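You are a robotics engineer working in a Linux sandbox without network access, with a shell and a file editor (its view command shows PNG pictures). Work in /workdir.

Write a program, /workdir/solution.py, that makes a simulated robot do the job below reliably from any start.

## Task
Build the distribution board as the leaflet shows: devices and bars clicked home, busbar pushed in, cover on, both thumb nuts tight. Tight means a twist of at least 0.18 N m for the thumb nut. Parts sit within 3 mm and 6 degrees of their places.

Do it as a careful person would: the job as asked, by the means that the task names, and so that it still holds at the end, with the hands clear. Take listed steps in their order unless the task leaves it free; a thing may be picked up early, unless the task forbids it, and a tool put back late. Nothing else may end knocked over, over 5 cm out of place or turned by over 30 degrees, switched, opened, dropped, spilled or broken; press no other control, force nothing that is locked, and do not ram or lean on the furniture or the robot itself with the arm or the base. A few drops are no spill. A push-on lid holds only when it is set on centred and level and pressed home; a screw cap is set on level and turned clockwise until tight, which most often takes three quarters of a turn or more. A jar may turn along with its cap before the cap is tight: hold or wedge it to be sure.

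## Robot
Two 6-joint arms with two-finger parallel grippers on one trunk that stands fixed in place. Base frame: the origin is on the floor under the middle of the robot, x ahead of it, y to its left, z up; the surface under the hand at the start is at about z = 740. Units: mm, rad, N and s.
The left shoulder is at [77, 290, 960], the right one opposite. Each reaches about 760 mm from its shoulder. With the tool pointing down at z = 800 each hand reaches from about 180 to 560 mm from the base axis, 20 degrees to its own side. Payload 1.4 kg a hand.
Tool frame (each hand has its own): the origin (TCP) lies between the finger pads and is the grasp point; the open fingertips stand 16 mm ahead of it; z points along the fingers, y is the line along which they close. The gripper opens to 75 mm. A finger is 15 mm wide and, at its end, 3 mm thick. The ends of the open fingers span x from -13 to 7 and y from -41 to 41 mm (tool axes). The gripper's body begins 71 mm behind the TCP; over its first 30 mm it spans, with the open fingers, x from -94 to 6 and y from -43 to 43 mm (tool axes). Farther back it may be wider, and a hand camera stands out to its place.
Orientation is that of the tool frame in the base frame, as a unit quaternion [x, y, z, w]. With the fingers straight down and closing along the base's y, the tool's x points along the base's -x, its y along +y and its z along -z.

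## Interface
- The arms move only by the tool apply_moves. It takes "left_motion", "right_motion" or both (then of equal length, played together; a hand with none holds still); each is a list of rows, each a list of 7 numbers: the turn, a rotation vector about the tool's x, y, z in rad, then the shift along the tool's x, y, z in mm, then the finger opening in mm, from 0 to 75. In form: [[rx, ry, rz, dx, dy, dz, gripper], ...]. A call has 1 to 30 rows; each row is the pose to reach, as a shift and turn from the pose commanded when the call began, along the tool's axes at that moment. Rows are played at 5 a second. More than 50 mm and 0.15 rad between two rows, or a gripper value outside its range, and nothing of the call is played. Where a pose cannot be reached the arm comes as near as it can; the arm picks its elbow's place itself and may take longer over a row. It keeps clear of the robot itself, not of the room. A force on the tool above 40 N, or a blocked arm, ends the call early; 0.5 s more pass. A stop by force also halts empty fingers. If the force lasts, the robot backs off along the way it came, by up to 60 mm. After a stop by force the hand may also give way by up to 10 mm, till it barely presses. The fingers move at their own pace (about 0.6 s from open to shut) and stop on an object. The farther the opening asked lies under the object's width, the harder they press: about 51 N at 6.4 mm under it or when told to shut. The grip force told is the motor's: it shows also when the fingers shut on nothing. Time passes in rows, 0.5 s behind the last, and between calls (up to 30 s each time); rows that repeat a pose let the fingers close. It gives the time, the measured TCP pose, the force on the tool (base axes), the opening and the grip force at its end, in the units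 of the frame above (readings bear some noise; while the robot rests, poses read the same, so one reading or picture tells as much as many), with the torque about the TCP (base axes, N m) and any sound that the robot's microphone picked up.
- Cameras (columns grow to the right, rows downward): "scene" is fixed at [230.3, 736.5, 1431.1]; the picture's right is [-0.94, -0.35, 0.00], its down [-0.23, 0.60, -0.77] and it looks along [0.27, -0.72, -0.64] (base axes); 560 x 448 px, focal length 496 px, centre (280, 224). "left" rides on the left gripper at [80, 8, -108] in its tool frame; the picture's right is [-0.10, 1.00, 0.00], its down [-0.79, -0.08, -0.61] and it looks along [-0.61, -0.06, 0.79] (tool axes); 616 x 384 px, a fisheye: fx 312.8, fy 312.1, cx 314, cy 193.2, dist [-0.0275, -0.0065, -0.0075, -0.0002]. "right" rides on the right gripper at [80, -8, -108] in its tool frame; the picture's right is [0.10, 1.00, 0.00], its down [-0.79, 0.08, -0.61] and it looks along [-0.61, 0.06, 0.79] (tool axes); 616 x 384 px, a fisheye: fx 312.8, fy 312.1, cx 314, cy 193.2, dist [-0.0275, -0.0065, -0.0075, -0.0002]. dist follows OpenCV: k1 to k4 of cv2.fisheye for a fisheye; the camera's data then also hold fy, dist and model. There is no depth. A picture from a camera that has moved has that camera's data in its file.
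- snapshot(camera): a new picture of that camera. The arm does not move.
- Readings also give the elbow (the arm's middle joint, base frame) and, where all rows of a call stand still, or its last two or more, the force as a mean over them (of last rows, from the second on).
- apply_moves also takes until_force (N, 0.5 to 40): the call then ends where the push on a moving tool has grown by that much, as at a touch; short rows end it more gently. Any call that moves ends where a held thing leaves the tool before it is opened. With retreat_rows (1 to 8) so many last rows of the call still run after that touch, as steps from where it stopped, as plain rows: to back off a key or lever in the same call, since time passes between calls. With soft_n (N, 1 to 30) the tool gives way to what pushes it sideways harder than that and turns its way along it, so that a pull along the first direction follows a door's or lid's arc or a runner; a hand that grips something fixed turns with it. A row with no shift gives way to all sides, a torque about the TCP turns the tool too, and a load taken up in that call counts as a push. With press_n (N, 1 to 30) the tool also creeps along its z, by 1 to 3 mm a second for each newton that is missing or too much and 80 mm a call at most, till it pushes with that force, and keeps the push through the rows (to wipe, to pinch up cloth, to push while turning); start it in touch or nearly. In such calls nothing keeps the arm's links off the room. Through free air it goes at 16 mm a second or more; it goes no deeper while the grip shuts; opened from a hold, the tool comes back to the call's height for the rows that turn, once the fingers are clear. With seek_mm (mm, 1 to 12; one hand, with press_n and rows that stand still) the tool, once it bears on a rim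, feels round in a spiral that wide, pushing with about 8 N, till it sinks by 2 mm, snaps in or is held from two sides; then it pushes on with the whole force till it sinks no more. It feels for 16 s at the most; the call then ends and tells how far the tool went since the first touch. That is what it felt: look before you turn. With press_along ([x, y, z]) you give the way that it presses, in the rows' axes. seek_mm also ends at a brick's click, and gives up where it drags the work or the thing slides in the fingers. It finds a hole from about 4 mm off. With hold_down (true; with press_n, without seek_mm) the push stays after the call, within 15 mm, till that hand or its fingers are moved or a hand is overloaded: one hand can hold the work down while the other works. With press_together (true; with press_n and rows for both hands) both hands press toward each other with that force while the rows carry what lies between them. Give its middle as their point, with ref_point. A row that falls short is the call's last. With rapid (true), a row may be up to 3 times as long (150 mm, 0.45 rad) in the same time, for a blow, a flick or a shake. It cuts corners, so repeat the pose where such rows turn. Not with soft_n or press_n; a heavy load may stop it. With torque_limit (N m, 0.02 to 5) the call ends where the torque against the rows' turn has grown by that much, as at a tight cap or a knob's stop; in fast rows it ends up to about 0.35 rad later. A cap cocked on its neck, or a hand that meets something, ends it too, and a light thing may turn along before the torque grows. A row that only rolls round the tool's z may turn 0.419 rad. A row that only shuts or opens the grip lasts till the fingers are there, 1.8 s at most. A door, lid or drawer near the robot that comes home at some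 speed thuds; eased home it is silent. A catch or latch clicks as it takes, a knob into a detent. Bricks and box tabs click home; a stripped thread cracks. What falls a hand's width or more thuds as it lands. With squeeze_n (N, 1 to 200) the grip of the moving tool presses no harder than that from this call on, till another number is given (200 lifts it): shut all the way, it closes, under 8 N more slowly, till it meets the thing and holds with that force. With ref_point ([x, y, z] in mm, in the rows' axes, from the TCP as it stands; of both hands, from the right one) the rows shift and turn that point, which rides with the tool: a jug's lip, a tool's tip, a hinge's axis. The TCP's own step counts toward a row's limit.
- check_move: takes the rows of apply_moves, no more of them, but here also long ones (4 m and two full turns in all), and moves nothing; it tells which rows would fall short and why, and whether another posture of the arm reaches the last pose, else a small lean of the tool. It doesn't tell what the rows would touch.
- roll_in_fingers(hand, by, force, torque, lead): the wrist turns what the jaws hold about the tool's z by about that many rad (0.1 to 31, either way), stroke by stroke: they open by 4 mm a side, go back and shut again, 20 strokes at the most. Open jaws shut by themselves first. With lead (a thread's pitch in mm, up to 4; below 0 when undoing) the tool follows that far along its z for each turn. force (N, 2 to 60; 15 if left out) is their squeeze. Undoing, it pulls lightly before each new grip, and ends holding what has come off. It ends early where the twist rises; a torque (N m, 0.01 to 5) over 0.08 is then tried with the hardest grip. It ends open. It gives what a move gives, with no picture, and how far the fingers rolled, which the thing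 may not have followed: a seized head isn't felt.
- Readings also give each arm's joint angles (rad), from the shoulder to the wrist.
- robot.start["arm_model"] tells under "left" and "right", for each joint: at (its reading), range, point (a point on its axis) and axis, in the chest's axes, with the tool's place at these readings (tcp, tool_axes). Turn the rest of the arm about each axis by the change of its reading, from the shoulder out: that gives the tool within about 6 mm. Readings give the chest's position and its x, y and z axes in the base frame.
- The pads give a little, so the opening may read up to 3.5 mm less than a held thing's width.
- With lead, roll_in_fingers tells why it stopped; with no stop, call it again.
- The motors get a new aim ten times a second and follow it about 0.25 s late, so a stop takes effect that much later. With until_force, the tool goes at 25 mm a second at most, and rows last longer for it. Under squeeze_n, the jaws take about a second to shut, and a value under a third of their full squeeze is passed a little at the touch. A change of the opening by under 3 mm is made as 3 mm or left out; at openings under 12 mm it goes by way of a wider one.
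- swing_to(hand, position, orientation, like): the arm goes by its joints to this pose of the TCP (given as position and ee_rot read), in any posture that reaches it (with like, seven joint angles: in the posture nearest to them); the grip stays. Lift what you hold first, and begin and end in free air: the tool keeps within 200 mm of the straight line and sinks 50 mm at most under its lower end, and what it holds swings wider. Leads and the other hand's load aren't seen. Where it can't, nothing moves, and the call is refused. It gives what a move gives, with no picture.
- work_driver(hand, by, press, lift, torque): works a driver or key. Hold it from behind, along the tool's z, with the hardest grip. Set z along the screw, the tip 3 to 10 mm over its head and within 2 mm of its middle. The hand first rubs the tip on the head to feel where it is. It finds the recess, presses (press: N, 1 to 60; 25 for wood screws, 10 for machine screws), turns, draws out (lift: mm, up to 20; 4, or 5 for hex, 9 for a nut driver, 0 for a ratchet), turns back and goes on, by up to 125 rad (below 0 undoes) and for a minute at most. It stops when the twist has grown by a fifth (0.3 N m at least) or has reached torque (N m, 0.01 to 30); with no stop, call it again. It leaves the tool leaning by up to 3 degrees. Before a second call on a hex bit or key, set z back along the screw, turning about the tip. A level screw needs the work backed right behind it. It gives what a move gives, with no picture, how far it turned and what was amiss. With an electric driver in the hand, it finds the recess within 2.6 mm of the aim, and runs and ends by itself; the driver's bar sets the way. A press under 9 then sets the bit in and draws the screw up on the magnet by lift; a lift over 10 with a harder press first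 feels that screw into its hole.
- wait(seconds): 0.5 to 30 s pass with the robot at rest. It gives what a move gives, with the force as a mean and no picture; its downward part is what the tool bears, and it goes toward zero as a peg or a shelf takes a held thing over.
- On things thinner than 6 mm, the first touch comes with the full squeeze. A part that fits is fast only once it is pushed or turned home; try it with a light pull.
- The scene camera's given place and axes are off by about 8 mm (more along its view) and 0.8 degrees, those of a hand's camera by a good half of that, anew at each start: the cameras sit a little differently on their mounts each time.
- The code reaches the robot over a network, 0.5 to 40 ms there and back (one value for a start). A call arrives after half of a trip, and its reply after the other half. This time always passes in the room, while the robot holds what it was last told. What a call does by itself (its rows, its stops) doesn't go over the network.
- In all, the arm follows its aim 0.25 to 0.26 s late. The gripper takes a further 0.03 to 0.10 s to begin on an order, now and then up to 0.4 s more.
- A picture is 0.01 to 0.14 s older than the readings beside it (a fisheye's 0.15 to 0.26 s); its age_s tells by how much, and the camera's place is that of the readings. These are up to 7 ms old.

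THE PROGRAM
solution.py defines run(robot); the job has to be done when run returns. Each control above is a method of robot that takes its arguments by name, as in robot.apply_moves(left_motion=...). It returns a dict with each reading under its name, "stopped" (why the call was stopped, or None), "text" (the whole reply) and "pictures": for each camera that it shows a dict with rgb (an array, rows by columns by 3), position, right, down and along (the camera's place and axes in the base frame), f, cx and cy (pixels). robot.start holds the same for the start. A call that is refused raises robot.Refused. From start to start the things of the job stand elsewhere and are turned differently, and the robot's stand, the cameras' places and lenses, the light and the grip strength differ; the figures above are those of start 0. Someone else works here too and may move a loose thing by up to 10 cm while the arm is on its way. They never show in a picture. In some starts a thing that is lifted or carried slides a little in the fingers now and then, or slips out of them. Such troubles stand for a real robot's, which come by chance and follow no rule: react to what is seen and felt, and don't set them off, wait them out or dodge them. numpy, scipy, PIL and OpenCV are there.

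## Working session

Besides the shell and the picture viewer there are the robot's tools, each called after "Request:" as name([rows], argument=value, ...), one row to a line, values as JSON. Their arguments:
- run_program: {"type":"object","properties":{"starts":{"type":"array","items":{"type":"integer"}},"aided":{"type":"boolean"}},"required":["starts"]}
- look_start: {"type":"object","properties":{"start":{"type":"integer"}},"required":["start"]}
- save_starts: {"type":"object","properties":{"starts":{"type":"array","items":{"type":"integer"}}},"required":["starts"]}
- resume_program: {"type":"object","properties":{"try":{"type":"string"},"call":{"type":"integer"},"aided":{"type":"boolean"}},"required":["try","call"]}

Start 0 reads:
clock: 0.0
left_position: [311.5, 120.9, 986.3]
left_ee_rot: [0.002, 1.0, 0.001, 0.002]
left_ft_force: [0.4, -0.7, 0.7]
left_ft_torque: [0.0, 0.01, 0.01]
left_width: 75.0
left_grasp_force: 0.1
left_joint angles: [0.546, 0.281, 0.0, 1.478, 1.381, 1.573, 0.543]
left_elbow: [139.9, 252.1, 1214.0]
right_position: [299.0, -147.9, 985.9]
right_ee_rot: [0.0, 1.0, 0.001, -0.002]
right_ft_force: [-0.4, -0.3, -0.8]
right_ft_torque: [0.03, -0.03, 0.0]
right_width: 75.0
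right_grasp_force: 0.1
right_joint angles: [0.492, 0.188, 0.0, 1.595, 1.36, 1.567, 0.492]
right_elbow: [121.0, -266.9, 1218.9]
chest position: [-0.0, -0.0, 959.9]
chest axes: [[1.0, -0.0004, 0.0], [0.0004, 1.0, 0.0], [0.0, 0.0, 1.0]]
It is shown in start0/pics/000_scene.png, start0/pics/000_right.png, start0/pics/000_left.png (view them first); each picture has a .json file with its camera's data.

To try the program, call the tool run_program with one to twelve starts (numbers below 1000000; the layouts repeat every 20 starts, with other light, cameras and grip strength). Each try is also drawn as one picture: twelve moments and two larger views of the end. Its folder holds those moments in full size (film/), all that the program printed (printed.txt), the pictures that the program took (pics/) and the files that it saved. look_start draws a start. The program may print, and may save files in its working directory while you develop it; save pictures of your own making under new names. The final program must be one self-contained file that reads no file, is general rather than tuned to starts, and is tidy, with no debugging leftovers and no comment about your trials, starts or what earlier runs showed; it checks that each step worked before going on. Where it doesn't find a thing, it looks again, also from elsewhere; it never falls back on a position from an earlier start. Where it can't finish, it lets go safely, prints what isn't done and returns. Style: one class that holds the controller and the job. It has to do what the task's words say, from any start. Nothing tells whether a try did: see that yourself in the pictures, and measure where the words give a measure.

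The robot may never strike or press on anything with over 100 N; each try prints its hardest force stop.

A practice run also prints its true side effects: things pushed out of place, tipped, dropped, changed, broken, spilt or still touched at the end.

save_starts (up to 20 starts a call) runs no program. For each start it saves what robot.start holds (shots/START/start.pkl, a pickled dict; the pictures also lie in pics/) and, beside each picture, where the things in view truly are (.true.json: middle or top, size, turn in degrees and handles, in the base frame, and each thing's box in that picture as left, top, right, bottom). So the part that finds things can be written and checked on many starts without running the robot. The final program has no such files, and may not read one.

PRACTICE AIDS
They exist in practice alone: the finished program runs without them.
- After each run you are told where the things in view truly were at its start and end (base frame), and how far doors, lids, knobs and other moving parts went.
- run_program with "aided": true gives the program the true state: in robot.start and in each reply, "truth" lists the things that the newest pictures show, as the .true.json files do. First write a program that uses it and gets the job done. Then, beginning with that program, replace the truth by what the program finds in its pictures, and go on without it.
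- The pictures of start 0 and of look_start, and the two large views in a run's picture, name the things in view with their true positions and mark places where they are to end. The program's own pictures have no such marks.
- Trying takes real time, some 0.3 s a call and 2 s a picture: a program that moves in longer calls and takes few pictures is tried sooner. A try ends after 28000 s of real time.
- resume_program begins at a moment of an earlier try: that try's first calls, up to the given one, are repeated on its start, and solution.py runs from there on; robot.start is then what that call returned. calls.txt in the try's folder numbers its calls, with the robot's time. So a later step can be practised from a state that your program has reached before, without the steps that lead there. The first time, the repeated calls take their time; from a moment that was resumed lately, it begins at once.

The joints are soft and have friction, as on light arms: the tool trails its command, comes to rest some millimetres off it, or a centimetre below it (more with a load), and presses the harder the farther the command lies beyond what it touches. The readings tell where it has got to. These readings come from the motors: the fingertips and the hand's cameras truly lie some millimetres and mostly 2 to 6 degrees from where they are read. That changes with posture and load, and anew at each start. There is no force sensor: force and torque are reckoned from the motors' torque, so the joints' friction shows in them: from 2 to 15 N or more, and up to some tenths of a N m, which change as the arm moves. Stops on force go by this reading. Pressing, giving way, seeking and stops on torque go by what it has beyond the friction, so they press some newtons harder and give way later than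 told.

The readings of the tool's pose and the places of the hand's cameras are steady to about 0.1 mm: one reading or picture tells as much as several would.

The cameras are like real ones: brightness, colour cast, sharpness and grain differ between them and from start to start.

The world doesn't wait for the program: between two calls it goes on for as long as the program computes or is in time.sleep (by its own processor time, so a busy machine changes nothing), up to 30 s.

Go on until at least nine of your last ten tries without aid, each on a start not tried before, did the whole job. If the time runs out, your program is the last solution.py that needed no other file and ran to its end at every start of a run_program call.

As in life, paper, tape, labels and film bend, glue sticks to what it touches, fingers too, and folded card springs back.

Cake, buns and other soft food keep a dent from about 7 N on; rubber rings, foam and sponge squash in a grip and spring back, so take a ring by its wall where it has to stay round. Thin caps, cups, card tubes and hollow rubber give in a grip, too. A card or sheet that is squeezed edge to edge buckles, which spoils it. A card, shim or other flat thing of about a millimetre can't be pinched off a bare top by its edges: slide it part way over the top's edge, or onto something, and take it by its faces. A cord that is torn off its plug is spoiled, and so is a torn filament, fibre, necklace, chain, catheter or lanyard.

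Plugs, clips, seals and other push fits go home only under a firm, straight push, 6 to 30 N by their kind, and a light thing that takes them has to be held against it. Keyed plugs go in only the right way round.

```bash
cd /workdir; ls -laR . | head -50; nproc; free -g; python3 -V; pip list 2>/dev/null
```

```text
.:
total 16
drwxr-xr-x  4 agent agent 4096 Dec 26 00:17 .
drwxr-xr-x 22 root  root  4096 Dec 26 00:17 ..
drwxr-xr-x  2 agent agent 4096 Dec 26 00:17 pics
drwxr-xr-x  3 agent agent 4096 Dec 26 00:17 start0

./pics:
total 8
drwxr-xr-x 2 agent agent 4096 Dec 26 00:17 .
drwxr-xr-x 4 agent agent 4096 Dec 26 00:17 ..

./start0:
total 12
drwxr-xr-x 3 agent agent 4096 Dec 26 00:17 .
drwxr-xr-x 4 agent agent 4096 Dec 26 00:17 ..
drwxr-xr-x 2 agent agent 4096 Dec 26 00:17 pics

./start0/pics:
total 1100
drwxr-xr-x 2 agent agent   4096 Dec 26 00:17 .
drwxr-xr-x 3 agent agent   4096 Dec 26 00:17 ..
-rw-r--r-- 1 agent agent    275 Jan  1  1970 000_left.json
-rw-r--r-- 1 agent agent 318847 Jan  1  1970 000_left.png
-rw-r--r-- 1 agent agent    274 Jan  1  1970 000_right.json
-rw-r--r-- 1 agent agent 338481 Jan  1  1970 000_right.png
-rw-r--r-- 1 agent agent    196 Jan  1  1970 000_scene.json
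-rw-r--r-- 1 agent agent 445167 Jan  1  1970 000_scene.png
2
               total        used        free      shared  buff/cache   available
Mem:               3           0           3           0           0           3
Swap:              0           0           0
Python 3.13.15
```

View /workdir/start0/pics/000_scene.png

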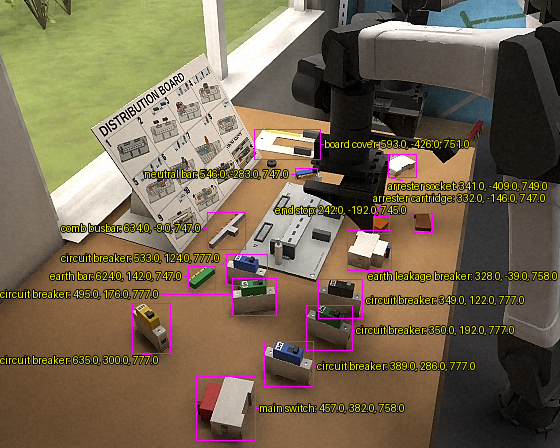

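View /workdir/start0/pics/000_right.png

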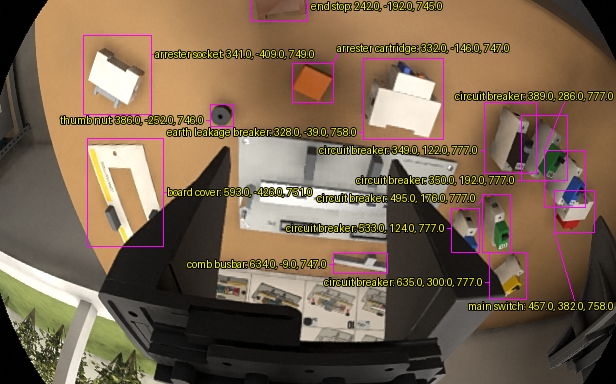

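View /workdir/start0/pics/000_left.png

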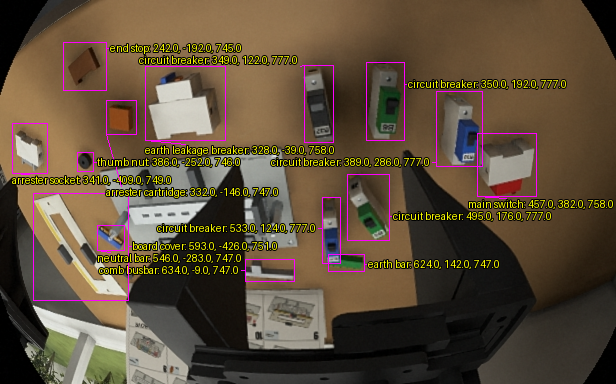

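Request:
save_starts(starts=[0,1,2,3,4,5,6,7,8,9,10,11,12,13,14,15,16,17,18,19])

```text
shots/0: start.pkl, pics/000_scene.true.json, pics/000_right.true.json, pics/000_left.true.json
shots/1: start.pkl, pics/000_scene.true.json, pics/000_right.true.json, pics/000_left.true.json
shots/2: start.pkl, pics/000_scene.true.json, pics/000_right.true.json, pics/000_left.true.json
shots/3: start.pkl, pics/000_scene.true.json, pics/000_right.true.json, pics/000_left.true.json
shots/4: start.pkl, pics/000_scene.true.json, pics/000_right.true.json, pics/000_left.true.json
shots/5: start.pkl, pics/000_scene.true.json, pics/000_right.true.json, pics/000_left.true.json
shots/6: start.pkl, pics/000_scene.true.json, pics/000_right.true.json, pics/000_left.true.json
shots/7: start.pkl, pics/000_scene.true.json, pics/000_right.true.json, pics/000_left.true.json
shots/8: start.pkl, pics/000_scene.true.json, pics/000_right.true.json, pics/000_left.true.json
shots/9: start.pkl, pics/000_scene.true.json, pics/000_right.true.json, pics/000_left.true.json
shots/10: start.pkl, pics/000_scene.true.json, pics/000_right.true.json, pics/000_left.true.json
shots/11: start.pkl, pics/000_scene.true.json, pics/000_right.true.json, pics/000_left.true.json
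shots/12: start.pkl, pics/000_scene.true.json, pics/000_right.true.json, pics/000_left.true.json
shots/13: start.pkl, pics/000_scene.true.json, pics/000_right.true.json, pics/000_left.true.json
shots/14: start.pkl, pics/000_scene.true.json, pics/000_right.true.json, pics/000_left.true.json
shots/15: start.pkl, pics/000_scene.true.json, pics/000_right.true.json, pics/000_left.true.json
shots/16: start.pkl, pics/000_scene.true.json, pics/000_right.true.json, pics/000_left.true.json
shots/17: start.pkl, pics/000_scene.true.json, pics/000_right.true.json, pics/000_left.true.json
shots/18: start.pkl, pics/000_scene.true.json, pics/000_right.true.json, pics/000_left.true.json
shots/19: start.pkl, pics/000_scene.true.json, pics/000_right.true.json, pics/000_left.true.json
```

```bash
cd /workdir; cat start0/pics/*.json; python3 -c "
import numpy, scipy, PIL, cv2
print(numpy.__version__, scipy.__version__, PIL.__version__, cv2.__version__)"; python3 -c "import matplotlib; print(matplotlib.__version__)"; python3 -c "help('modules')" 2>/dev/null | head -120; which gcc g++ cc
```

```text
{"position": [232.4, 128.4, 1093.8], "right": [0.1003, 0.995, 0.0011], "down": [0.7842, -0.0798, 0.6153], "along": [0.6123, -0.0608, -0.7883], "f": 312.8, "cx": 314.0, "cy": 193.2, "fy": 312.1, "dist": [-0.0275, -0.0065, -0.0075, -0.0002], "model": "fisheye", "age_s": 0.221}{"position": [219.0, -155.7, 1094.4], "right": [-0.098, 0.9952, 0.0017], "down": [0.7882, 0.0766, 0.6105], "along": [0.6075, 0.0611, -0.792], "f": 312.8, "cx": 314.0, "cy": 193.2, "fy": 312.1, "dist": [-0.0275, -0.0065, -0.0075, -0.0002], "model": "fisheye", "age_s": 0.246}{"position": [230.3, 736.5, 1431.1], "right": [-0.9357, -0.3527, 0.0], "down": [-0.2251, 0.5972, -0.7699], "along": [0.2716, -0.7204, -0.6382], "f": 496.2,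 "cx": 280.0, "cy": 224.0, "age_s": 0.08}2.3.5 1.16.1 12.3.0 4.12.0

Please wait a moment while I gather a list of all available modules...

OpenGL              _stat               fcntl               readline
PIL                 _statistics         filecmp             reprlib
__future__          _string             fileinput           resource
__hello__           _strptime           fnmatch             rlcompleter
__phello__          _struct             fractions           robot_link
_abc                _suggestions        fsspec              runpy
_aix_support        _symtable           ftplib              sched
_android_support    _sysconfig          functools           scipy
_apple_support      _sysconfigdata__linux_x86_64-linux-gnu gc                  secrets
_ast                _testbuffer         genericpath         select
_asyncio            _testcapi           getopt              selectors
_bisect             _testclinic         getpass             shelve
_blake2             _testclinic_limited gettext             shlex
_bz2                _testexternalinspection glfw                shutil
_codecs             _testimportmultiple glob                signal
_codecs_cn          _testinternalcapi   graphlib            site
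_codecs_hk          _testlimitedcapi    grp                 smtplib
_codecs_iso2022     _testmultiphase     gzip                socket
_codecs_jp          _testsinglephase    hashlib             socketserver
_codecs_kr          _thread             heapq               sqlite3
_codecs_tw          _threading_local    hmac                sre_compile
_collections        _tokenize           html                sre_constants
_collections_abc    _tracemalloc        http                sre_parse
_colorize           _typing             idlelib             ssl
_compat_pickle      _uuid               imaplib             stat
_compression        _warnings           importlib           statistics
_contextvars        _weakref            importlib_resources string
_csv                _weakrefset         inspect             stringprep
_ctypes             _xxtestfuzz         io                  struct
_ctypes_test        _zoneinfo           ipaddress           subprocess
_curses             abc                 itertools           symtable
_curses_panel       absl                json                sys
_datetime           antigravity         keyword             sysconfig
_dbm                argparse            linecache           syslog
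_decimal            array               locale              tabnanny
_elementtree        ast                 logging             tarfile
_functools          asyncio             lzma                tempfile
_gdbm               atexit              mailbox             termios
_hashlib            base64              marshal             test
_heapq              bdb                 math                textwrap
_imp                binascii            mimetypes           this
_interpchannels     bisect              mmap                threading
_interpqueues       builtins            modulefinder        time
_interpreters       bz2                 mujoco              timeit
_io                 cProfile            multiprocessing     tkinter
_ios_support        calendar            netrc               token
_json               cmath               ntpath              tokenize
_locale             cmd                 nturl2path          tomllib
_lsprof             code                numbers             trace
_lzma               codecs              numpy               traceback
_markupbase         codeop              opcode              tracemalloc
_md5                collections         operator            tty
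_multibytecodec     colorsys            optparse            turtle
_multiprocessing    compileall          os                  turtledemo
_opcode             concurrent          pathlib             types
_opcode_metadata    configparser        pdb                 typing
_operator           contextlib          pickle              typing_extensions
_osx_support        contextvars         pickletools         unicodedata
_pickle             copy                pkgutil             unittest
_posixshmem         copyreg             platform            urllib
_posixsubprocess    csv                 plistlib            uuid
_py_abc             ctypes              poplib              venv
_pydatetime         curses              posix               warnings
_pydecimal          cv2                 posixpath           wave
_pyio               dataclasses         pprint              weakref
_pylong             datetime            profile             webbrowser
_pyrepl             dbm                 pstats              wsgiref
_queue              decimal             pty                 xml
_random             difflib             pwd                 xmlrpc
_sha1               dis                 py_compile          xxlimited
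_sha2               doctest             pyclbr              xxlimited_35
_sha3               email               pydoc               xxsubtype
_signal             encodings           pydoc_data          zipapp
_sitebuiltins       ensurepip           pyexpat             zipfile
_socket             enum                queue               zipimport
_sqlite3            errno               quopri              zipp
_sre                etils               random              zlib
_ssl                faulthandler        re                  zoneinfo

Enter any module name to get more help.  Or, type "modules spam" to search
for modules whose name or summary contain the string "spam".
Traceback (most recent call last):
  File "<string>", line 1, in <module>
    import matplotlib; print(matplotlib.__version__)
    ^^^^^^^^^^^^^^^^^
ModuleNotFoundError: No module named 'matplotlib'
which: no gcc in (/usr/local/sbin:/usr/local/bin:/usr/sbin:/usr/bin:/sbin:/bin)
which: no g++ in (/usr/local/sbin:/usr/local/bin:/usr/sbin:/usr/bin:/sbin:/bin)
which: no cc in (/usr/local/sbin:/usr/local/bin:/usr/sbin:/usr/bin:/sbin:/bin)
```

```bash
cd /workdir; ls shots/0 shots/0/pics; python3 -c "
import pickle, json
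s=pickle.load(open('shots/0/start.pkl','rb'))
for k,v in s.items():
    if k=='pictures':
        for c,p in v.items(): print(c,{a:(b if a!='rgb' else b.shape) for a,b in p.items()})
    else: print(k,v)
"; cat shots/0/pics/000_scene.true.json
```

```text
shots/0:
pics
start.pkl

shots/0/pics:
000_left.json
000_left.png
000_left.true.json
000_right.json
000_right.png
000_right.true.json
000_scene.json
000_scene.png
000_scene.true.json
stopped None
text clock: 0.0
left_position: [311.5, 120.9, 986.3]
left_ee_rot: [0.002, 1.0, 0.001, 0.002]
left_ft_force: [0.4, -0.7, 0.7]
left_ft_torque: [0.0, 0.01, 0.01]
left_width: 75.0
left_grasp_force: 0.1
left_joint angles: [0.546, 0.281, 0.0, 1.478, 1.381, 1.573, 0.543]
left_elbow: [139.9, 252.1, 1214.0]
right_position: [299.0, -147.9, 985.9]
right_ee_rot: [0.0, 1.0, 0.001, -0.002]
right_ft_force: [-0.4, -0.3, -0.8]
right_ft_torque: [0.03, -0.03, 0.0]
right_width: 75.0
right_grasp_force: 0.1
right_joint angles: [0.492, 0.188, 0.0, 1.595, 1.36, 1.567, 0.492]
right_elbow: [121.0, -266.9, 1218.9]
chest position: [-0.0, -0.0, 959.9]
chest axes: [[1.0, -0.0004, 0.0], [0.0004, 1.0, 0.0], [0.0, 0.0, 1.0]]
clock 0.0
left_position [311.5, 120.9, 986.3]
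left_ee_rot [0.002, 1.0, 0.001, 0.002]
left_ft_force [0.4, -0.7, 0.7]
left_ft_torque [0.0, 0.01, 0.01]
left_width 75.0
left_grasp_force 0.1
left_joint angles [0.546, 0.281, 0.0, 1.478, 1.381, 1.573, 0.543]
left_elbow [139.9, 252.1, 1214.0]
right_position [299.0, -147.9, 985.9]
right_ee_rot [0.0, 1.0, 0.001, -0.002]
right_ft_force [-0.4, -0.3, -0.8]
right_ft_torque [0.03, -0.03, 0.0]
right_width 75.0
right_grasp_force 0.1
right_joint angles [0.492, 0.188, 0.0, 1.595, 1.36, 1.567, 0.492]
right_elbow [121.0, -266.9, 1218.9]
chest position [-0.0, -0.0, 959.9]
chest axes [[1.0, -0.0004, 0.0], [0.0004, 1.0, 0.0], [0.0, 0.0, 1.0]]
scene {'position': array([ 230.3,  736.5, 1431.1]), 'right': array([-0.9357, -0.3527,  0.    ]), 'down': array([-0.2251,  0.5972, -0.7699]), 'along': array([ 0.2716, -0.7204, -0.6382]), 'f': 496.2, 'cx': 280.0, 'cy': 224.0, 'age_s': 0.08, 'rgb': (448, 560, 3)}
right {'position': array([ 219. , -155.7, 1094.4]), 'right': array([-0.098 ,  0.9952,  0.0017]), 'down': array([0.7882, 0.0766, 0.6105]), 'along': array([ 0.6075,  0.0611, -0.792 ]), 'f': 312.8, 'cx': 314.0, 'cy': 193.2, 'fy': 312.1, 'dist': array([-0.0275, -0.0065, -0.0075, -0.0002]), 'model': 'fisheye', 'age_s': 0.246, 'rgb': (384, 616, 3)}
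left {'position': array([ 232.4,  128.4, 1093.8]), 'right': array([0.1003, 0.995 , 0.0011]), 'down': array([ 0.7842, -0.0798,  0.6153]), 'along': array([ 0.6123, -0.0608, -0.7883]), 'f': 312.8, 'cx': 314.0, 'cy': 193.2, 'fy': 312.1, 'dist': array([-0.0275, -0.0065, -0.0075, -0.0002]), 'model': 'fisheye', 'age_s': 0.221, 'rgb': (384, 616, 3)}
arm_model {'left': {'at': [0.54594, 0.2803, 0.0, 1.47882, 1.38003, 1.57341, 0.54332], 'range': [[-2.58309, 3.01942], [-1.53589, 2.05949], [0.0, 0.0], [0.03491, 3.05433], [-1.53589, 1.53589], [0.03491, 3.10669], [-2.05949, 2.05949]], 'point': [[60.0, 300.0, -40.9], [77.1, 289.6, 0.0], [77.1, 289.6, 0.0], [139.5, 251.7, 253.7], [354.8, 120.9, 266.8], [388.7, 100.3, 192.9], [355.1, 120.8, 157.5]], 'axis': [[0.0, 0.0, -1.0], [0.5192, 0.8547, 0.0], [0.0, 0.0, 0.0], [0.5192, 0.8547, 0.0], [0.5192, 0.8547, 0.0], [0.8547, -0.5192, 0.0025], [-0.0035, -0.0009, 1.0]], 'slides': [False, False, False, False, False, False, False], 'tcp': [311.6, 121.1, 26.3], 'tool_axes': [[-1.0, 0.0025, -0.0035], [0.0025, 1.0, 0.0009], [0.0035, 0.0009, -1.0]]}, 'right': {'at': [0.49271, 0.1885, 0.0, 1.59575, 1.35891, 1.568, 0.49218], 'range': [[-2.58309, 3.01942], [-1.53589, 2.05949], [0.0, 0.0], [0.03491, 3.05433], [-1.53589, 1.53589], [0.03491, 3.10669], [-2.05949, 2.05949]], 'point': [[60.0, -300.0, -40.9], [77.6, -290.5, 0.0], [77.6, -290.5, 0.0], [121.2, -267.1, 259.3], [343.4, -147.9, 266.1], [378.1, -129.3, 192.0], [343.2, -147.9, 156.8]], 'axis': [[0.0, 0.0, 1.0], [-0.473, 0.8811, 0.0], [0.0, 0.0, 0.0], [-0.473, 0.8811, 0.0], [-0.473, 0.8811, 0.0], [-0.8811, -0.473, 0.0015], [-0.0027, 0.0018, -1.0]], 'slides': [False, False, False, False, False, False, False], 'tcp': [298.8, -147.7, 25.9], 'tool_axes': [[-1.0, -0.0005, 0.0027], [-0.0005, 1.0, 0.0018], [-0.0027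, 0.0018, -1.0]]}}
{"time_s": 0.0, "things": [{"name": "comb busbar", "centre": [634.0, -9.0, 747.0], "size": [126.0, 40.0, 14.0], "yaw": -99.0, "tilt": 0, "foot_top_z": [740.0, 754.0], "box": [207, 212, 245, 249]}, {"name": "board cover", "centre": [593.0, -426.0, 751.0], "size": [294.0, 116.0, 23.0], "yaw": 4.0, "tilt": 0, "foot_top_z": [740.0, 763.0], "box": [254, 129, 320, 159]}, {"name": "main switch", "centre": [457.0, 382.0, 758.0], "size": [36.0, 76.0, 75.0], "yaw": 11.0, "tilt": 90, "foot_top_z": [740.0, 775.0], "box": [196, 376, 255, 440]}, {"name": "earth leakage breaker", "centre": [328.0, -39.0, 758.0], "size": [36.0, 76.0, 75.0], "yaw": 179.0, "tilt": 90, "foot_top_z": [740.0, 775.0], "box": [347, 230, 391, 270]}, {"name": "circuit breaker", "centre": [635.0, 300.0, 777.0], "size": [18.0, 76.0, 75.0], "yaw": -114.0, "tilt": 0, "foot_top_z": [740.0, 815.0], "box": [132, 303, 170, 353]}, {"name": "circuit breaker", "centre": [533.0, 124.0, 777.0], "size": [18.0, 76.0, 75.0], "yaw": -89.0, "tilt": 0, "foot_top_z": [740.0, 815.0], "box": [226, 254, 267, 285]}, {"name": "circuit breaker", "centre": [350.0, 192.0, 777.0], "size": [18.0, 76.0, 75.0], "yaw": -97.0, "tilt": 0, "foot_top_z": [740.0, 815.0], "box": [306, 305, 352, 350]}, {"name": "circuit breaker", "centre": [389.0, 286.0, 777.0], "size": [18.0, 76.0, 75.0], "yaw": -90.0, "tilt": 0, "foot_top_z": [740.0, 815.0], "box": [264, 341, 313, 386]}, {"name": "circuit breaker", "centre": [349.0, 122.0, 777.0], "size": [18.0, 76.0, 75.0], "yaw": -84.0, "tilt": 0, "foot_top_z": [740.0, 815.0], "box": [318, 279, 362, 318]}, {"name": "circuit breaker", "centre": [495.0, 176.0, 777.0], "size": [18.0, 76.0, 75.0], "yaw": -61.0, "tilt": 0, "foot_top_z": [740.0, 815.0], "box": [232, 278, 276, 315]}, {"name": "arrester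 socket", "centre": [341.0, -409.0, 749.0], "size": [18.0, 76.0, 62.0], "yaw": 178.0, "tilt": 90, "foot_top_z": [740.0, 758.0], "box": [388, 154, 416, 177]}, {"name": "end stop", "centre": [242.0, -192.0, 745.0], "size": [10.0, 52.0, 34.0], "yaw": -166.0, "tilt": 90, "foot_top_z": [740.0, 750.0], "box": [413, 213, 432, 232]}, {"name": "arrester cartridge", "centre": [332.0, -146.0, 747.0], "size": [13.0, 34.0, 32.0], "yaw": -19.0, "tilt": 90, "foot_top_z": [740.0, 753.0], "box": [373, 216, 389, 233]}, {"name": "neutral bar", "centre": [546.0, -283.0, 747.0], "size": [56.0, 14.0, 22.0], "yaw": -140.0, "tilt": 90, "foot_top_z": [740.0, 754.0], "box": [295, 168, 317, 179]}, {"name": "earth bar", "centre": [624.0, 142.0, 747.0], "size": [56.0, 14.0, 22.0], "yaw": 73.0, "tilt": 90, "foot_top_z": [740.0, 754.0], "box": [188, 266, 215, 289]}, {"name": "thumb nut", "centre": [386.0, -252.0, 746.0], "size": [26.0, 26.0, 13.0], "yaw": -71.0, "tilt": 0, "foot_top_z": [740.0, 753.0]}]}
```

```bash
cd /workdir; mkdir -p tmp; python3 -c "
from PIL import Image
im=Image.open('shots/0/pics/000_scene.png'); print(im.size)
im.resize((1680,1344),Image.LANCZOS).save('tmp/a.png')
"
```

```text
(560, 448)
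```

View /workdir/tmp/a.png

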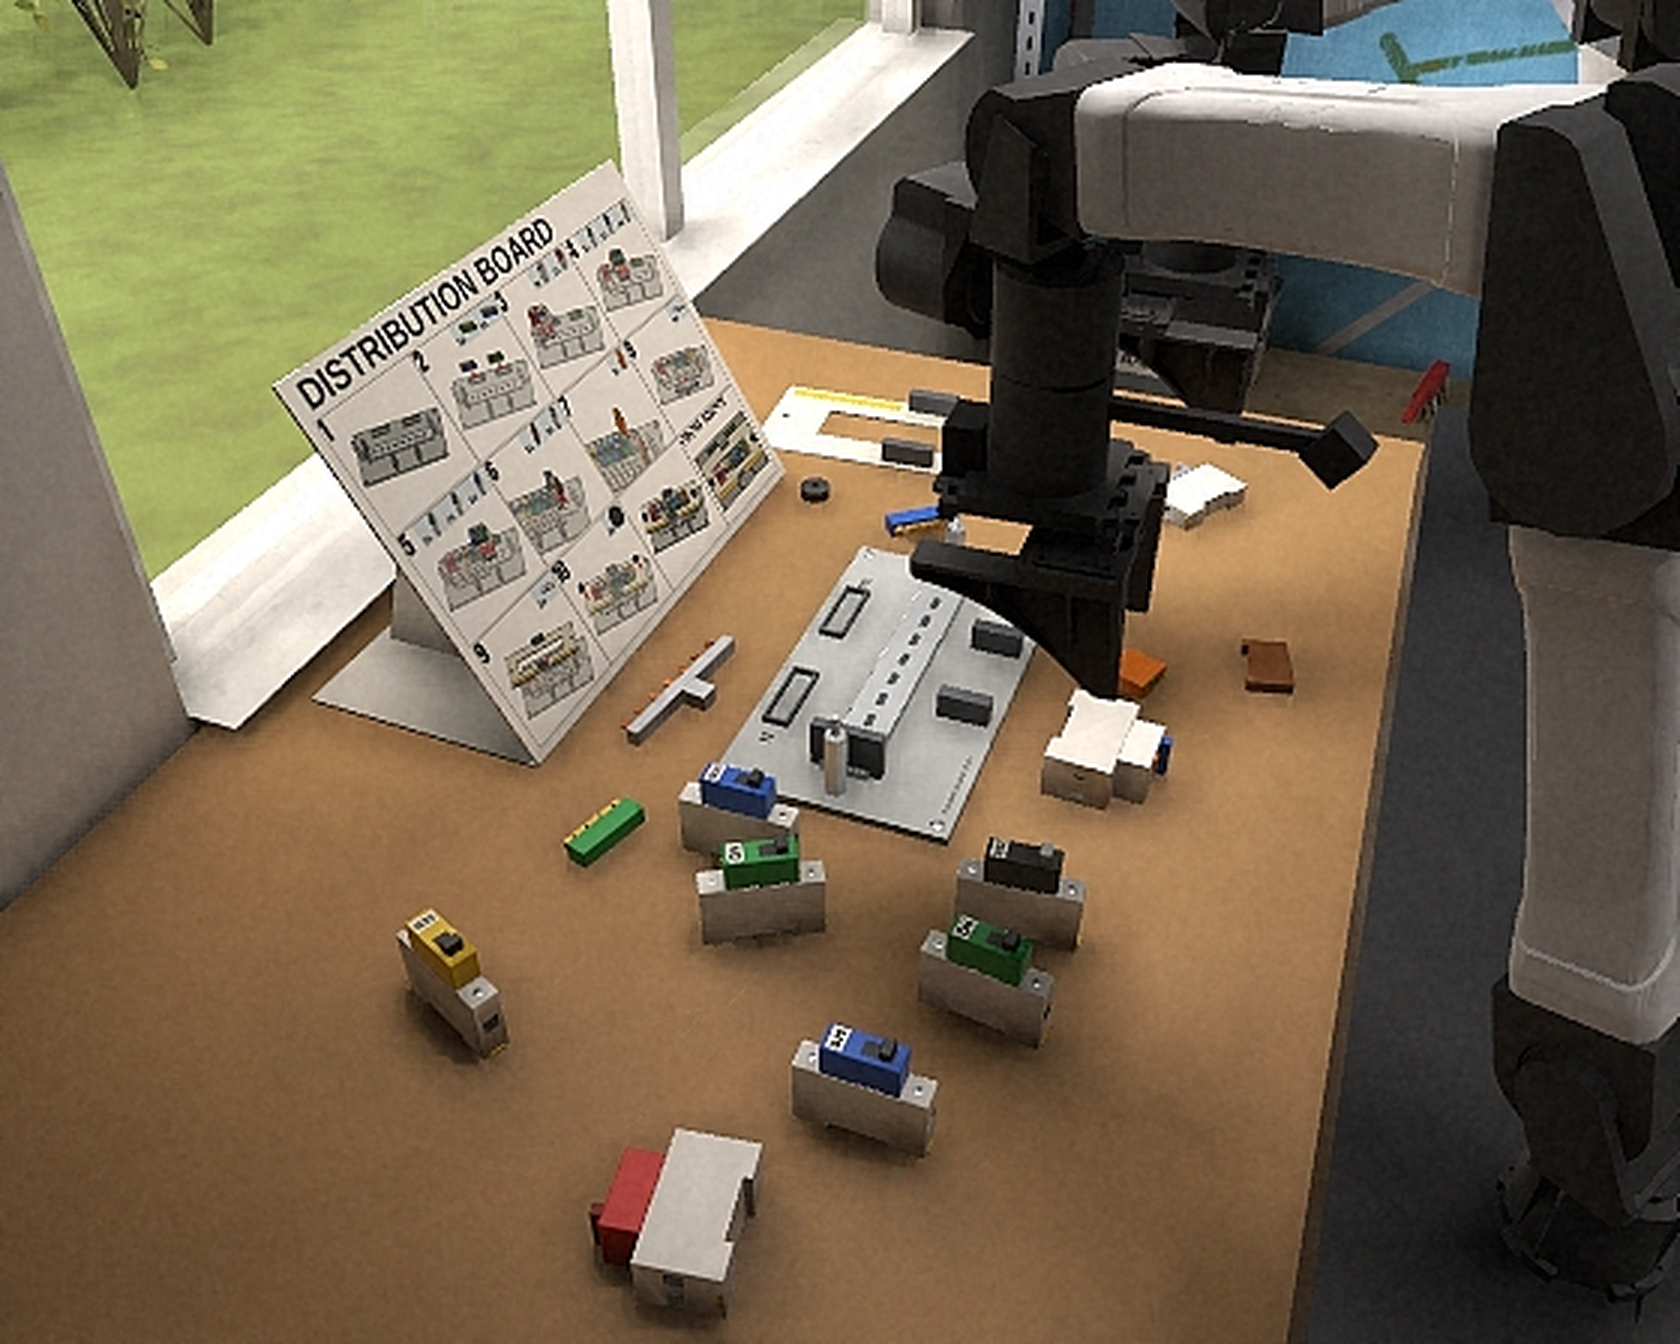

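```bash
cd /workdir; python3 -c "
from PIL import Image
for k in range(0,20,6):
    W=Image.new('RGB',(560*3,448*2))
    for i in range(6):
        if k+i<20: W.paste(Image.open(f'shots/{k+i}/pics/000_scene.png'),(560*(i%3),448*(i//3)))
    W.save(f'tmp/m{k}.png')
"
python3 - <<'E'
import json
for s in range(20):
    seen={}
    for c in ['scene','left','right']:
        for t in json.load(open(f'/workdir/shots/{s}/pics/000_{c}.true.json'))['things']:
            seen[(t['name'],tuple(t.get('centre',[])))]=t
    if s<4:
        print('start',s)
        for k,t in sorted(seen.items()):
            print('  ',{a:b for a,b in t.items() if a!='box'})
    else:
        print(s,'; '.join(f"{t['name'][:11]} {int(t['centre'][0])},{int(t['centre'][1])} y{int(t['yaw'])} t{t['tilt']}" for k,t in sorted(seen.items())))
E
```

```text
start 0
   {'name': 'arrester cartridge', 'centre': [332.0, -146.0, 747.0], 'size': [13.0, 34.0, 32.0], 'yaw': -19.0, 'tilt': 90, 'foot_top_z': [740.0, 753.0]}
   {'name': 'arrester socket', 'centre': [341.0, -409.0, 749.0], 'size': [18.0, 76.0, 62.0], 'yaw': 178.0, 'tilt': 90, 'foot_top_z': [740.0, 758.0]}
   {'name': 'board cover', 'centre': [593.0, -426.0, 751.0], 'size': [294.0, 116.0, 23.0], 'yaw': 4.0, 'tilt': 0, 'foot_top_z': [740.0, 763.0]}
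   {'name': 'circuit breaker', 'centre': [349.0, 122.0, 777.0], 'size': [18.0, 76.0, 75.0], 'yaw': -84.0, 'tilt': 0, 'foot_top_z': [740.0, 815.0]}
   {'name': 'circuit breaker', 'centre': [350.0, 192.0, 777.0], 'size': [18.0, 76.0, 75.0], 'yaw': -97.0, 'tilt': 0, 'foot_top_z': [740.0, 815.0]}
   {'name': 'circuit breaker', 'centre': [389.0, 286.0, 777.0], 'size': [18.0, 76.0, 75.0], 'yaw': -90.0, 'tilt': 0, 'foot_top_z': [740.0, 815.0]}
   {'name': 'circuit breaker', 'centre': [495.0, 176.0, 777.0], 'size': [18.0, 76.0, 75.0], 'yaw': -61.0, 'tilt': 0, 'foot_top_z': [740.0, 815.0]}
   {'name': 'circuit breaker', 'centre': [533.0, 124.0, 777.0], 'size': [18.0, 76.0, 75.0], 'yaw': -89.0, 'tilt': 0, 'foot_top_z': [740.0, 815.0]}
   {'name': 'circuit breaker', 'centre': [635.0, 300.0, 777.0], 'size': [18.0, 76.0, 75.0], 'yaw': -114.0, 'tilt': 0, 'foot_top_z': [740.0, 815.0]}
   {'name': 'comb busbar', 'centre': [634.0, -9.0, 747.0], 'size': [126.0, 40.0, 14.0], 'yaw': -99.0, 'tilt': 0, 'foot_top_z': [740.0, 754.0]}
   {'name': 'earth bar', 'centre': [624.0, 142.0, 747.0], 'size': [56.0, 14.0, 22.0], 'yaw': 73.0, 'tilt': 90, 'foot_top_z': [740.0, 754.0]}
   {'name': 'earth leakage breaker', 'centre': [328.0, -39.0, 758.0], 'size': [36.0, 76.0, 75.0], 'yaw': 179.0, 'tilt': 90, 'foot_top_z': [740.0, 775.0]}
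   {'name': 'end stop', 'centre': [242.0, -192.0, 745.0], 'size': [10.0, 52.0, 34.0], 'yaw': -166.0, 'tilt': 90, 'foot_top_z': [740.0, 750.0]}
   {'name': 'main switch', 'centre': [457.0, 382.0, 758.0], 'size': [36.0, 76.0, 75.0], 'yaw': 11.0, 'tilt': 90, 'foot_top_z': [740.0, 775.0]}
   {'name': 'neutral bar', 'centre': [546.0, -283.0, 747.0], 'size': [56.0, 14.0, 22.0], 'yaw': -140.0, 'tilt': 90, 'foot_top_z': [740.0, 754.0]}
   {'name': 'thumb nut', 'centre': [386.0, -252.0, 746.0], 'size': [26.0, 26.0, 13.0], 'yaw': -71.0, 'tilt': 0, 'foot_top_z': [740.0, 753.0]}
start 1
   {'name': 'arrester cartridge', 'centre': [259.0, -182.0, 747.0], 'size': [13.0, 34.0, 32.0], 'yaw': 148.0, 'tilt': 90, 'foot_top_z': [740.0, 753.0]}
   {'name': 'arrester socket', 'centre': [331.0, 94.0, 749.0], 'size': [18.0, 76.0, 62.0], 'yaw': 105.0, 'tilt': 90, 'foot_top_z': [740.0, 758.0]}
   {'name': 'board cover', 'centre': [523.0, -412.0, 751.0], 'size': [294.0, 116.0, 23.0], 'yaw': -160.0, 'tilt': 0, 'foot_top_z': [740.0, 763.0]}
   {'name': 'circuit breaker', 'centre': [340.0, 339.0, 777.0], 'size': [18.0, 76.0, 75.0], 'yaw': -77.0, 'tilt': 0, 'foot_top_z': [740.0, 815.0]}
   {'name': 'circuit breaker', 'centre': [448.0, 305.0, 777.0], 'size': [18.0, 76.0, 75.0], 'yaw': -68.0, 'tilt': 0, 'foot_top_z': [740.0, 815.0]}
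   {'name': 'circuit breaker', 'centre': [477.0, 216.0, 777.0], 'size': [18.0, 76.0, 75.0], 'yaw': -115.0, 'tilt': 0, 'foot_top_z': [740.0, 815.0]}
   {'name': 'circuit breaker', 'centre': [552.0, 282.0, 777.0], 'size': [18.0, 76.0, 75.0], 'yaw': -91.0, 'tilt': 0, 'foot_top_z': [740.0, 815.0]}
   {'name': 'circuit breaker', 'centre': [552.0, 362.0, 777.0], 'size': [18.0, 76.0, 75.0], 'yaw': -67.0, 'tilt': 0, 'foot_top_z': [740.0, 815.0]}
   {'name': 'circuit breaker', 'centre': [639.0, 74.0, 777.0], 'size': [18.0, 76.0, 75.0], 'yaw': -110.0, 'tilt': 0, 'foot_top_z': [740.0, 815.0]}
   {'name': 'comb busbar', 'centre': [292.0, -39.0, 747.0], 'size': [126.0, 40.0, 14.0], 'yaw': 146.0, 'tilt': 0, 'foot_top_z': [740.0, 754.0]}
   {'name': 'earth bar', 'centre': [399.0, 212.0, 747.0], 'size': [56.0, 14.0, 22.0], 'yaw': -84.0, 'tilt': 90, 'foot_top_z': [740.0, 754.0]}
   {'name': 'earth leakage breaker', 'centre': [590.0, 214.0, 777.0], 'size': [36.0, 76.0, 75.0], 'yaw': -97.0, 'tilt': 0, 'foot_top_z': [740.0, 815.0]}
   {'name': 'end stop', 'centre': [591.0, -231.0, 745.0], 'size': [10.0, 52.0, 34.0], 'yaw': -13.0, 'tilt': 90, 'foot_top_z': [740.0, 750.0]}
   {'name': 'main switch', 'centre': [684.0, 323.0, 758.0], 'size': [36.0, 76.0, 75.0], 'yaw': -112.0, 'tilt': 90, 'foot_top_z': [740.0, 775.0]}
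   {'name': 'neutral bar', 'centre': [613.0, -71.0, 747.0], 'size': [56.0, 14.0, 22.0], 'yaw': -101.0, 'tilt': 90, 'foot_top_z': [740.0, 754.0]}
   {'name': 'thumb nut', 'centre': [331.0, -239.0, 746.0], 'size': [26.0, 26.0, 13.0], 'yaw': -105.0, 'tilt': 0, 'foot_top_z': [740.0, 753.0]}
start 2
   {'name': 'arrester cartridge', 'centre': [523.0, -268.0, 747.0], 'size': [13.0, 34.0, 32.0], 'yaw': 42.0, 'tilt': 90, 'foot_top_z': [740.0, 753.0]}
   {'name': 'arrester socket', 'centre': [303.0, -27.0, 749.0], 'size': [18.0, 76.0, 62.0], 'yaw': 45.0, 'tilt': 90, 'foot_top_z': [740.0, 758.0]}
   {'name': 'board cover', 'centre': [512.0, -382.0, 751.0], 'size': [294.0, 116.0, 23.0], 'yaw': -176.0, 'tilt': 0, 'foot_top_z': [740.0, 763.0]}
   {'name': 'circuit breaker', 'centre': [408.0, 320.0, 777.0], 'size': [18.0, 76.0, 75.0], 'yaw': -89.0, 'tilt': 0, 'foot_top_z': [740.0, 815.0]}
   {'name': 'circuit breaker', 'centre': [448.0, 277.0, 777.0], 'size': [18.0, 76.0, 75.0], 'yaw': -82.0, 'tilt': 0, 'foot_top_z': [740.0, 815.0]}
   {'name': 'circuit breaker', 'centre': [453.0, 374.0, 777.0], 'size': [18.0, 76.0, 75.0], 'yaw': -75.0, 'tilt': 0, 'foot_top_z': [740.0, 815.0]}
   {'name': 'circuit breaker', 'centre': [476.0, 236.0, 777.0], 'size': [18.0, 76.0, 75.0], 'yaw': -91.0, 'tilt': 0, 'foot_top_z': [740.0, 815.0]}
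   {'name': 'circuit breaker', 'centre': [542.0, 290.0, 777.0], 'size': [18.0, 76.0, 75.0], 'yaw': -120.0, 'tilt': 0, 'foot_top_z': [740.0, 815.0]}
   {'name': 'circuit breaker', 'centre': [561.0, 171.0, 777.0], 'size': [18.0, 76.0, 75.0], 'yaw': -100.0, 'tilt': 0, 'foot_top_z': [740.0, 815.0]}
   {'name': 'comb busbar', 'centre': [640.0, -85.0, 747.0], 'size': [126.0, 40.0, 14.0], 'yaw': -75.0, 'tilt': 0, 'foot_top_z': [740.0, 754.0]}
   {'name': 'earth bar', 'centre': [226.0, 147.0, 747.0], 'size': [56.0, 14.0, 22.0], 'yaw': -132.0, 'tilt': 90, 'foot_top_z': [740.0, 754.0]}
   {'name': 'earth leakage breaker', 'centre': [655.0, 172.0, 758.0], 'size': [36.0, 76.0, 75.0], 'yaw': -87.0, 'tilt': 90, 'foot_top_z': [740.0, 775.0]}
   {'name': 'end stop', 'centre': [390.0, -43.0, 745.0], 'size': [10.0, 52.0, 34.0], 'yaw': 179.0, 'tilt': 90, 'foot_top_z': [740.0, 750.0]}
   {'name': 'main switch', 'centre': [432.0, 163.0, 758.0], 'size': [36.0, 76.0, 75.0], 'yaw': 87.0, 'tilt': 90, 'foot_top_z': [740.0, 775.0]}
   {'name': 'neutral bar', 'centre': [705.0, -264.0, 747.0], 'size': [56.0, 14.0, 22.0], 'yaw': -26.0, 'tilt': 90, 'foot_top_z': [740.0, 754.0]}
   {'name': 'thumb nut', 'centre': [625.0, -195.0, 746.0], 'size': [26.0, 26.0, 13.0], 'yaw': 43.0, 'tilt': 0, 'foot_top_z': [740.0, 753.0]}
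start 3
   {'name': 'arrester cartridge', 'centre': [339.0, -305.0, 747.0], 'size': [13.0, 34.0, 32.0], 'yaw': 86.0, 'tilt': 90, 'foot_top_z': [740.0, 753.0]}
   {'name': 'arrester socket', 'centre': [310.0, -96.0, 749.0], 'size': [18.0, 76.0, 62.0], 'yaw': 161.0, 'tilt': 90, 'foot_top_z': [740.0, 758.0]}
   {'name': 'board cover', 'centre': [622.0, -460.0, 751.0], 'size': [294.0, 116.0, 23.0], 'yaw': 173.0, 'tilt': 0, 'foot_top_z': [740.0, 763.0]}
   {'name': 'circuit breaker', 'centre': [408.0, 251.0, 777.0], 'size': [18.0, 76.0, 75.0], 'yaw': -117.0, 'tilt': 0, 'foot_top_z': [740.0, 815.0]}
   {'name': 'circuit breaker', 'centre': [420.0, 325.0, 777.0], 'size': [18.0, 76.0, 75.0], 'yaw': -81.0, 'tilt': 0, 'foot_top_z': [740.0, 815.0]}
   {'name': 'circuit breaker', 'centre': [487.0, 188.0, 777.0], 'size': [18.0, 76.0, 75.0], 'yaw': -85.0, 'tilt': 0, 'foot_top_z': [740.0, 815.0]}
   {'name': 'circuit breaker', 'centre': [553.0, 290.0, 777.0], 'size': [18.0, 76.0, 75.0], 'yaw': -70.0, 'tilt': 0, 'foot_top_z': [740.0, 815.0]}
   {'name': 'circuit breaker', 'centre': [596.0, 200.0, 777.0], 'size': [18.0, 76.0, 75.0], 'yaw': -94.0, 'tilt': 0, 'foot_top_z': [740.0, 815.0]}
   {'name': 'circuit breaker', 'centre': [638.0, 31.0, 777.0], 'size': [18.0, 76.0, 75.0], 'yaw': -95.0, 'tilt': 0, 'foot_top_z': [740.0, 815.0]}
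   {'name': 'comb busbar', 'centre': [643.0, -132.0, 747.0], 'size': [126.0, 40.0, 14.0], 'yaw': -90.0, 'tilt': 0, 'foot_top_z': [740.0, 754.0]}
   {'name': 'earth bar', 'centre': [643.0, 133.0, 747.0], 'size': [56.0, 14.0, 22.0], 'yaw': 147.0, 'tilt': 90, 'foot_top_z': [740.0, 754.0]}
   {'name': 'earth leakage breaker', 'centre': [460.0, 121.0, 758.0], 'size': [36.0, 76.0, 75.0], 'yaw': 157.0, 'tilt': 90, 'foot_top_z': [740.0, 775.0]}
   {'name': 'end stop', 'centre': [598.0, -286.0, 745.0], 'size': [10.0, 52.0, 34.0], 'yaw': -133.0, 'tilt': 90, 'foot_top_z': [740.0, 750.0]}
   {'name': 'main switch', 'centre': [341.0, 158.0, 758.0], 'size': [36.0, 76.0, 75.0], 'yaw': -116.0, 'tilt': 90, 'foot_top_z': [740.0, 775.0]}
   {'name': 'neutral bar', 'centre': [488.0, -293.0, 747.0], 'size': [56.0, 14.0, 22.0], 'yaw': -174.0, 'tilt': 90, 'foot_top_z': [740.0, 754.0]}
   {'name': 'thumb nut', 'centre': [359.0, -226.0, 746.0], 'size': [26.0, 26.0, 13.0], 'yaw': -79.0, 'tilt': 0, 'foot_top_z': [740.0, 753.0]}
4 arrester ca 520,-292 y100 t90; arrester so 261,-148 y-134 t90; board cover 474,-458 y18 t0; circuit bre 330,217 y-89 t0; circuit bre 351,262 y-82 t0; circuit bre 476,187 y-100 t0; circuit bre 497,124 y-124 t0; circuit bre 598,172 y-89 t0; circuit bre 601,120 y-71 t0; comb busbar 616,-75 y90 t0; earth bar 616,225 y171 t90; earth leaka 639,382 y172 t90; end stop 343,-139 y11 t90; main switch 298,58 y-174 t90; neutral bar 645,-289 y164 t90; thumb nut 560,-243 y14 t0
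5 arrester ca 321,-85 y64 t90; arrester so 716,-308 y174 t90; board cover 550,-487 y-169 t0; circuit bre 376,164 y-58 t0; circuit bre 437,237 y-105 t0; circuit bre 496,123 y-105 t0; circuit bre 518,191 y-84 t0; circuit bre 541,323 y-67 t0; circuit bre 621,207 y-88 t0; comb busbar 330,-195 y-178 t0; earth bar 627,283 y86 t90; earth leaka 334,378 y95 t90; end stop 313,-378 y-116 t90; main switch 263,238 y-148 t90; neutral bar 633,107 y93 t90; thumb nut 633,-180 y-66 t0
6 arrester ca 353,-115 y-177 t90; arrester so 319,30 y96 t90; board cover 632,-418 y-12 t0; circuit bre 353,220 y-68 t0; circuit bre 369,269 y-94 t0; circuit bre 454,365 y-92 t0; circuit bre 479,266 y-102 t0; circuit bre 531,325 y-83 t0; circuit bre 556,160 y-114 t0; comb busbar 624,-80 y86 t0; earth bar 470,190 y48 t90; earth leaka 666,278 y-36 t90; end stop 325,-217 y-167 t90; main switch 506,442 y59 t90; neutral bar 608,-245 y-1 t90; thumb nut 686,-286 y-170 t0
7 arrester ca 338,-281 y64 t90; arrester so 336,-170 y120 t90; board cover 632,-332 y34 t0; circuit bre 335,242 y-94 t0; circuit bre 352,306 y-68 t0; circuit bre 442,324 y-127 t0; circuit bre 466,236 y-87 t0; circuit bre 570,256 y-65 t0; circuit bre 580,406 y-108 t0; comb busbar 635,103 y99 t0; earth bar 328,111 y14 t90; earth leaka 444,489 y-161 t90; end stop 329,-89 y21 t90; main switch 334,1 y176 t90; neutral bar 649,-145 y-29 t90; thumb nut 498,-158 y-129 t0
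8 arrester ca 308,1 y136 t90; arrester so 242,-88 y-113 t90; board cover 585,-380 y-4 t0; circuit bre 431,169 y-92 t0; circuit bre 452,262 y-90 t0; circuit bre 468,351 y-81 t0; circuit bre 529,215 y-90 t0; circuit bre 538,153 y-87 t0; circuit bre 572,353 y-116 t0; comb busbar 626,-170 y-97 t0; earth bar 621,-2 y-89 t90; earth leaka 250,282 y-107 t90; end stop 330,74 y-8 t90; main switch 432,438 y68 t90; neutral bar 470,-215 y18 t90; thumb nut 386,-254 y36 t0
9 arrester ca 737,-283 y35 t90; arrester so 324,37 y24 t90; board cover 506,-412 y8 t0; circuit bre 384,314 y-81 t0; circuit bre 407,215 y-84 t0; circuit bre 451,376 y-63 t0; circuit bre 532,281 y-95 t0; circuit bre 568,165 y-84 t0; circuit bre 568,328 y-82 t0; comb busbar 625,-40 y96 t0; earth bar 652,310 y13 t90; earth leaka 575,216 y-85 t0; end stop 554,-232 y-98 t90; main switch 361,163 y-81 t0; neutral bar 511,-294 y-172 t90; thumb nut 315,-131 y-113 t0
10 arrester ca 523,-254 y58 t90; arrester so 332,-153 y-123 t90; board cover 555,-367 y0 t0; circuit bre 405,197 y-76 t0; circuit bre 419,376 y-115 t0; circuit bre 458,271 y-82 t0; circuit bre 462,320 y-92 t0; circuit bre 581,326 y-110 t0; circuit bre 590,150 y-97 t0; comb busbar 625,-110 y80 t0; earth bar 320,73 y-139 t90; earth leaka 587,221 y-87 t0; end stop 422,-462 y-165 t90; main switch 562,438 y-178 t90; neutral bar 342,-329 y-68 t90; thumb nut 349,-10 y53 t0
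11 arrester ca 456,-323 y5 t90; arrester so 418,-82 y-168 t90; board cover 656,-487 y0 t0; circuit bre 369,209 y-91 t0; circuit bre 473,219 y-93 t0; circuit bre 480,153 y-99 t0; circuit bre 529,278 y-104 t0; circuit bre 604,161 y-82 t0; circuit bre 627,269 y-92 t0; comb busbar 661,-84 y91 t0; earth bar 292,120 y-91 t90; earth leaka 709,340 y-179 t90; end stop 385,62 y62 t90; main switch 533,364 y118 t90; neutral bar 629,-267 y-156 t90; thumb nut 347,-200 y179 t0
12 arrester ca 363,-98 y3 t90; arrester so 366,-186 y108 t90; board cover 619,-477 y-13 t0; circuit bre 347,188 y-92 t0; circuit bre 439,186 y-60 t0; circuit bre 441,268 y-82 t0; circuit bre 451,127 y-97 t0; circuit bre 495,73 y-96 t0; circuit bre 630,63 y-76 t0; comb busbar 638,-38 y-99 t0; earth bar 302,-46 y-173 t90; earth leaka 548,127 y-85 t0; end stop 634,-284 y118 t90; main switch 670,149 y-36 t90; neutral bar 626,-196 y59 t90; thumb nut 568,-334 y52 t0
13 arrester ca 293,-243 y-177 t90; arrester so 338,48 y-34 t90; board cover 638,-362 y159 t0; circuit bre 318,151 y-114 t0; circuit bre 408,259 y-55 t0; circuit bre 440,331 y-111 t0; circuit bre 499,412 y-105 t0; circuit bre 522,244 y-87 t0; circuit bre 612,381 y-90 t0; comb busbar 616,151 y108 t0; earth bar 601,308 y180 t90; earth leaka 481,505 y81 t90; end stop 611,-184 y-112 t90; main switch 298,-68 y-31 t90; neutral bar 490,-223 y-3 t90; thumb nut 267,-157 y-124 t0
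14 arrester ca 460,-254 y131 t90; arrester so 304,-7 y-88 t90; board cover 456,-391 y6 t0; circuit bre 330,249 y-106 t0; circuit bre 464,308 y-86 t0; circuit bre 512,229 y-68 t0; circuit bre 542,347 y-89 t0; circuit bre 552,401 y-124 t0; circuit bre 660,337 y-89 t0; comb busbar 668,24 y93 t0; earth bar 385,76 y85 t90; earth leaka 465,508 y62 t90; end stop 387,-84 y-177 t90; main switch 649,227 y17 t90; neutral bar 317,-156 y29 t90; thumb nut 276,-96 y-130 t0
15 arrester ca 665,-19 y174 t90; arrester so 289,-74 y-80 t90; board cover 539,-370 y-153 t0; circuit bre 366,225 y-112 t0; circuit bre 391,408 y-71 t0; circuit bre 455,340 y-109 t0; circuit bre 510,280 y-88 t0; circuit bre 560,242 y-89 t0; circuit bre 593,419 y-73 t0; comb busbar 619,12 y91 t0; earth bar 483,427 y-129 t90; earth leaka 330,115 y-87 t90; end stop 456,-186 y38 t90; main switch 345,327 y-80 t90; neutral bar 360,19 y-101 t90; thumb nut 708,-182 y163 t0
16 arrester ca 369,-55 y-174 t90; arrester so 596,-229 y-5 t90; board cover 676,-373 y179 t0; circuit bre 388,301 y-73 t0; circuit bre 391,233 y-97 t0; circuit bre 508,291 y-80 t0; circuit bre 540,231 y-93 t0; circuit bre 608,182 y-109 t0; circuit bre 652,316 y-70 t0; comb busbar 639,-3 y95 t0; earth bar 377,9 y98 t90; earth leaka 739,217 y-2 t90; end stop 219,-119 y112 t90; main switch 482,407 y59 t90; neutral bar 349,-322 y140 t90; thumb nut 486,-352 y120 t0
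17 arrester ca 429,-305 y82 t90; arrester so 318,-155 y-67 t90; board cover 629,-413 y-174 t0; circuit bre 438,328 y-78 t0; circuit bre 447,230 y-90 t0; circuit bre 447,280 y-90 t0; circuit bre 469,162 y-92 t0; circuit bre 543,230 y-111 t0; circuit bre 575,295 y-106 t0; comb busbar 647,-52 y88 t0; earth bar 602,154 y-45 t90; earth leaka 328,106 y-50 t90; end stop 494,-248 y147 t90; main switch 339,234 y60 t90; neutral bar 578,-241 y17 t90; thumb nut 332,-25 y106 t0
18 arrester ca 380,-270 y-173 t90; arrester so 312,-69 y-119 t90; board cover 439,-427 y12 t0; circuit bre 417,240 y-117 t0; circuit bre 446,121 y-119 t0; circuit bre 448,322 y-101 t0; circuit bre 541,131 y-123 t0; circuit bre 580,268 y-91 t0; circuit bre 601,184 y-90 t0; comb busbar 584,-251 y44 t0; earth bar 677,320 y-31 t90; earth leaka 295,236 y53 t90; end stop 262,-176 y-144 t90; main switch 335,62 y133 t90; neutral bar 693,-245 y-179 t90; thumb nut 354,-180 y-87 t0
19 arrester ca 635,-23 y24 t90; arrester so 379,-184 y-141 t90; board cover 443,-417 y-2 t0; circuit bre 331,288 y-116 t0; circuit bre 444,154 y-100 t0; circuit bre 460,359 y-126 t0; circuit bre 545,159 y-102 t0; circuit bre 554,227 y-112 t0; circuit bre 557,325 y-110 t0; comb busbar 357,-91 y136 t0; earth bar 644,344 y99 t90; earth leaka 641,61 y1 t0; end stop 272,-212 y71 t90; main switch 320,33 y165 t90; neutral bar 621,-193 y52 t90; thumb nut 443,-270 y32 t0
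```

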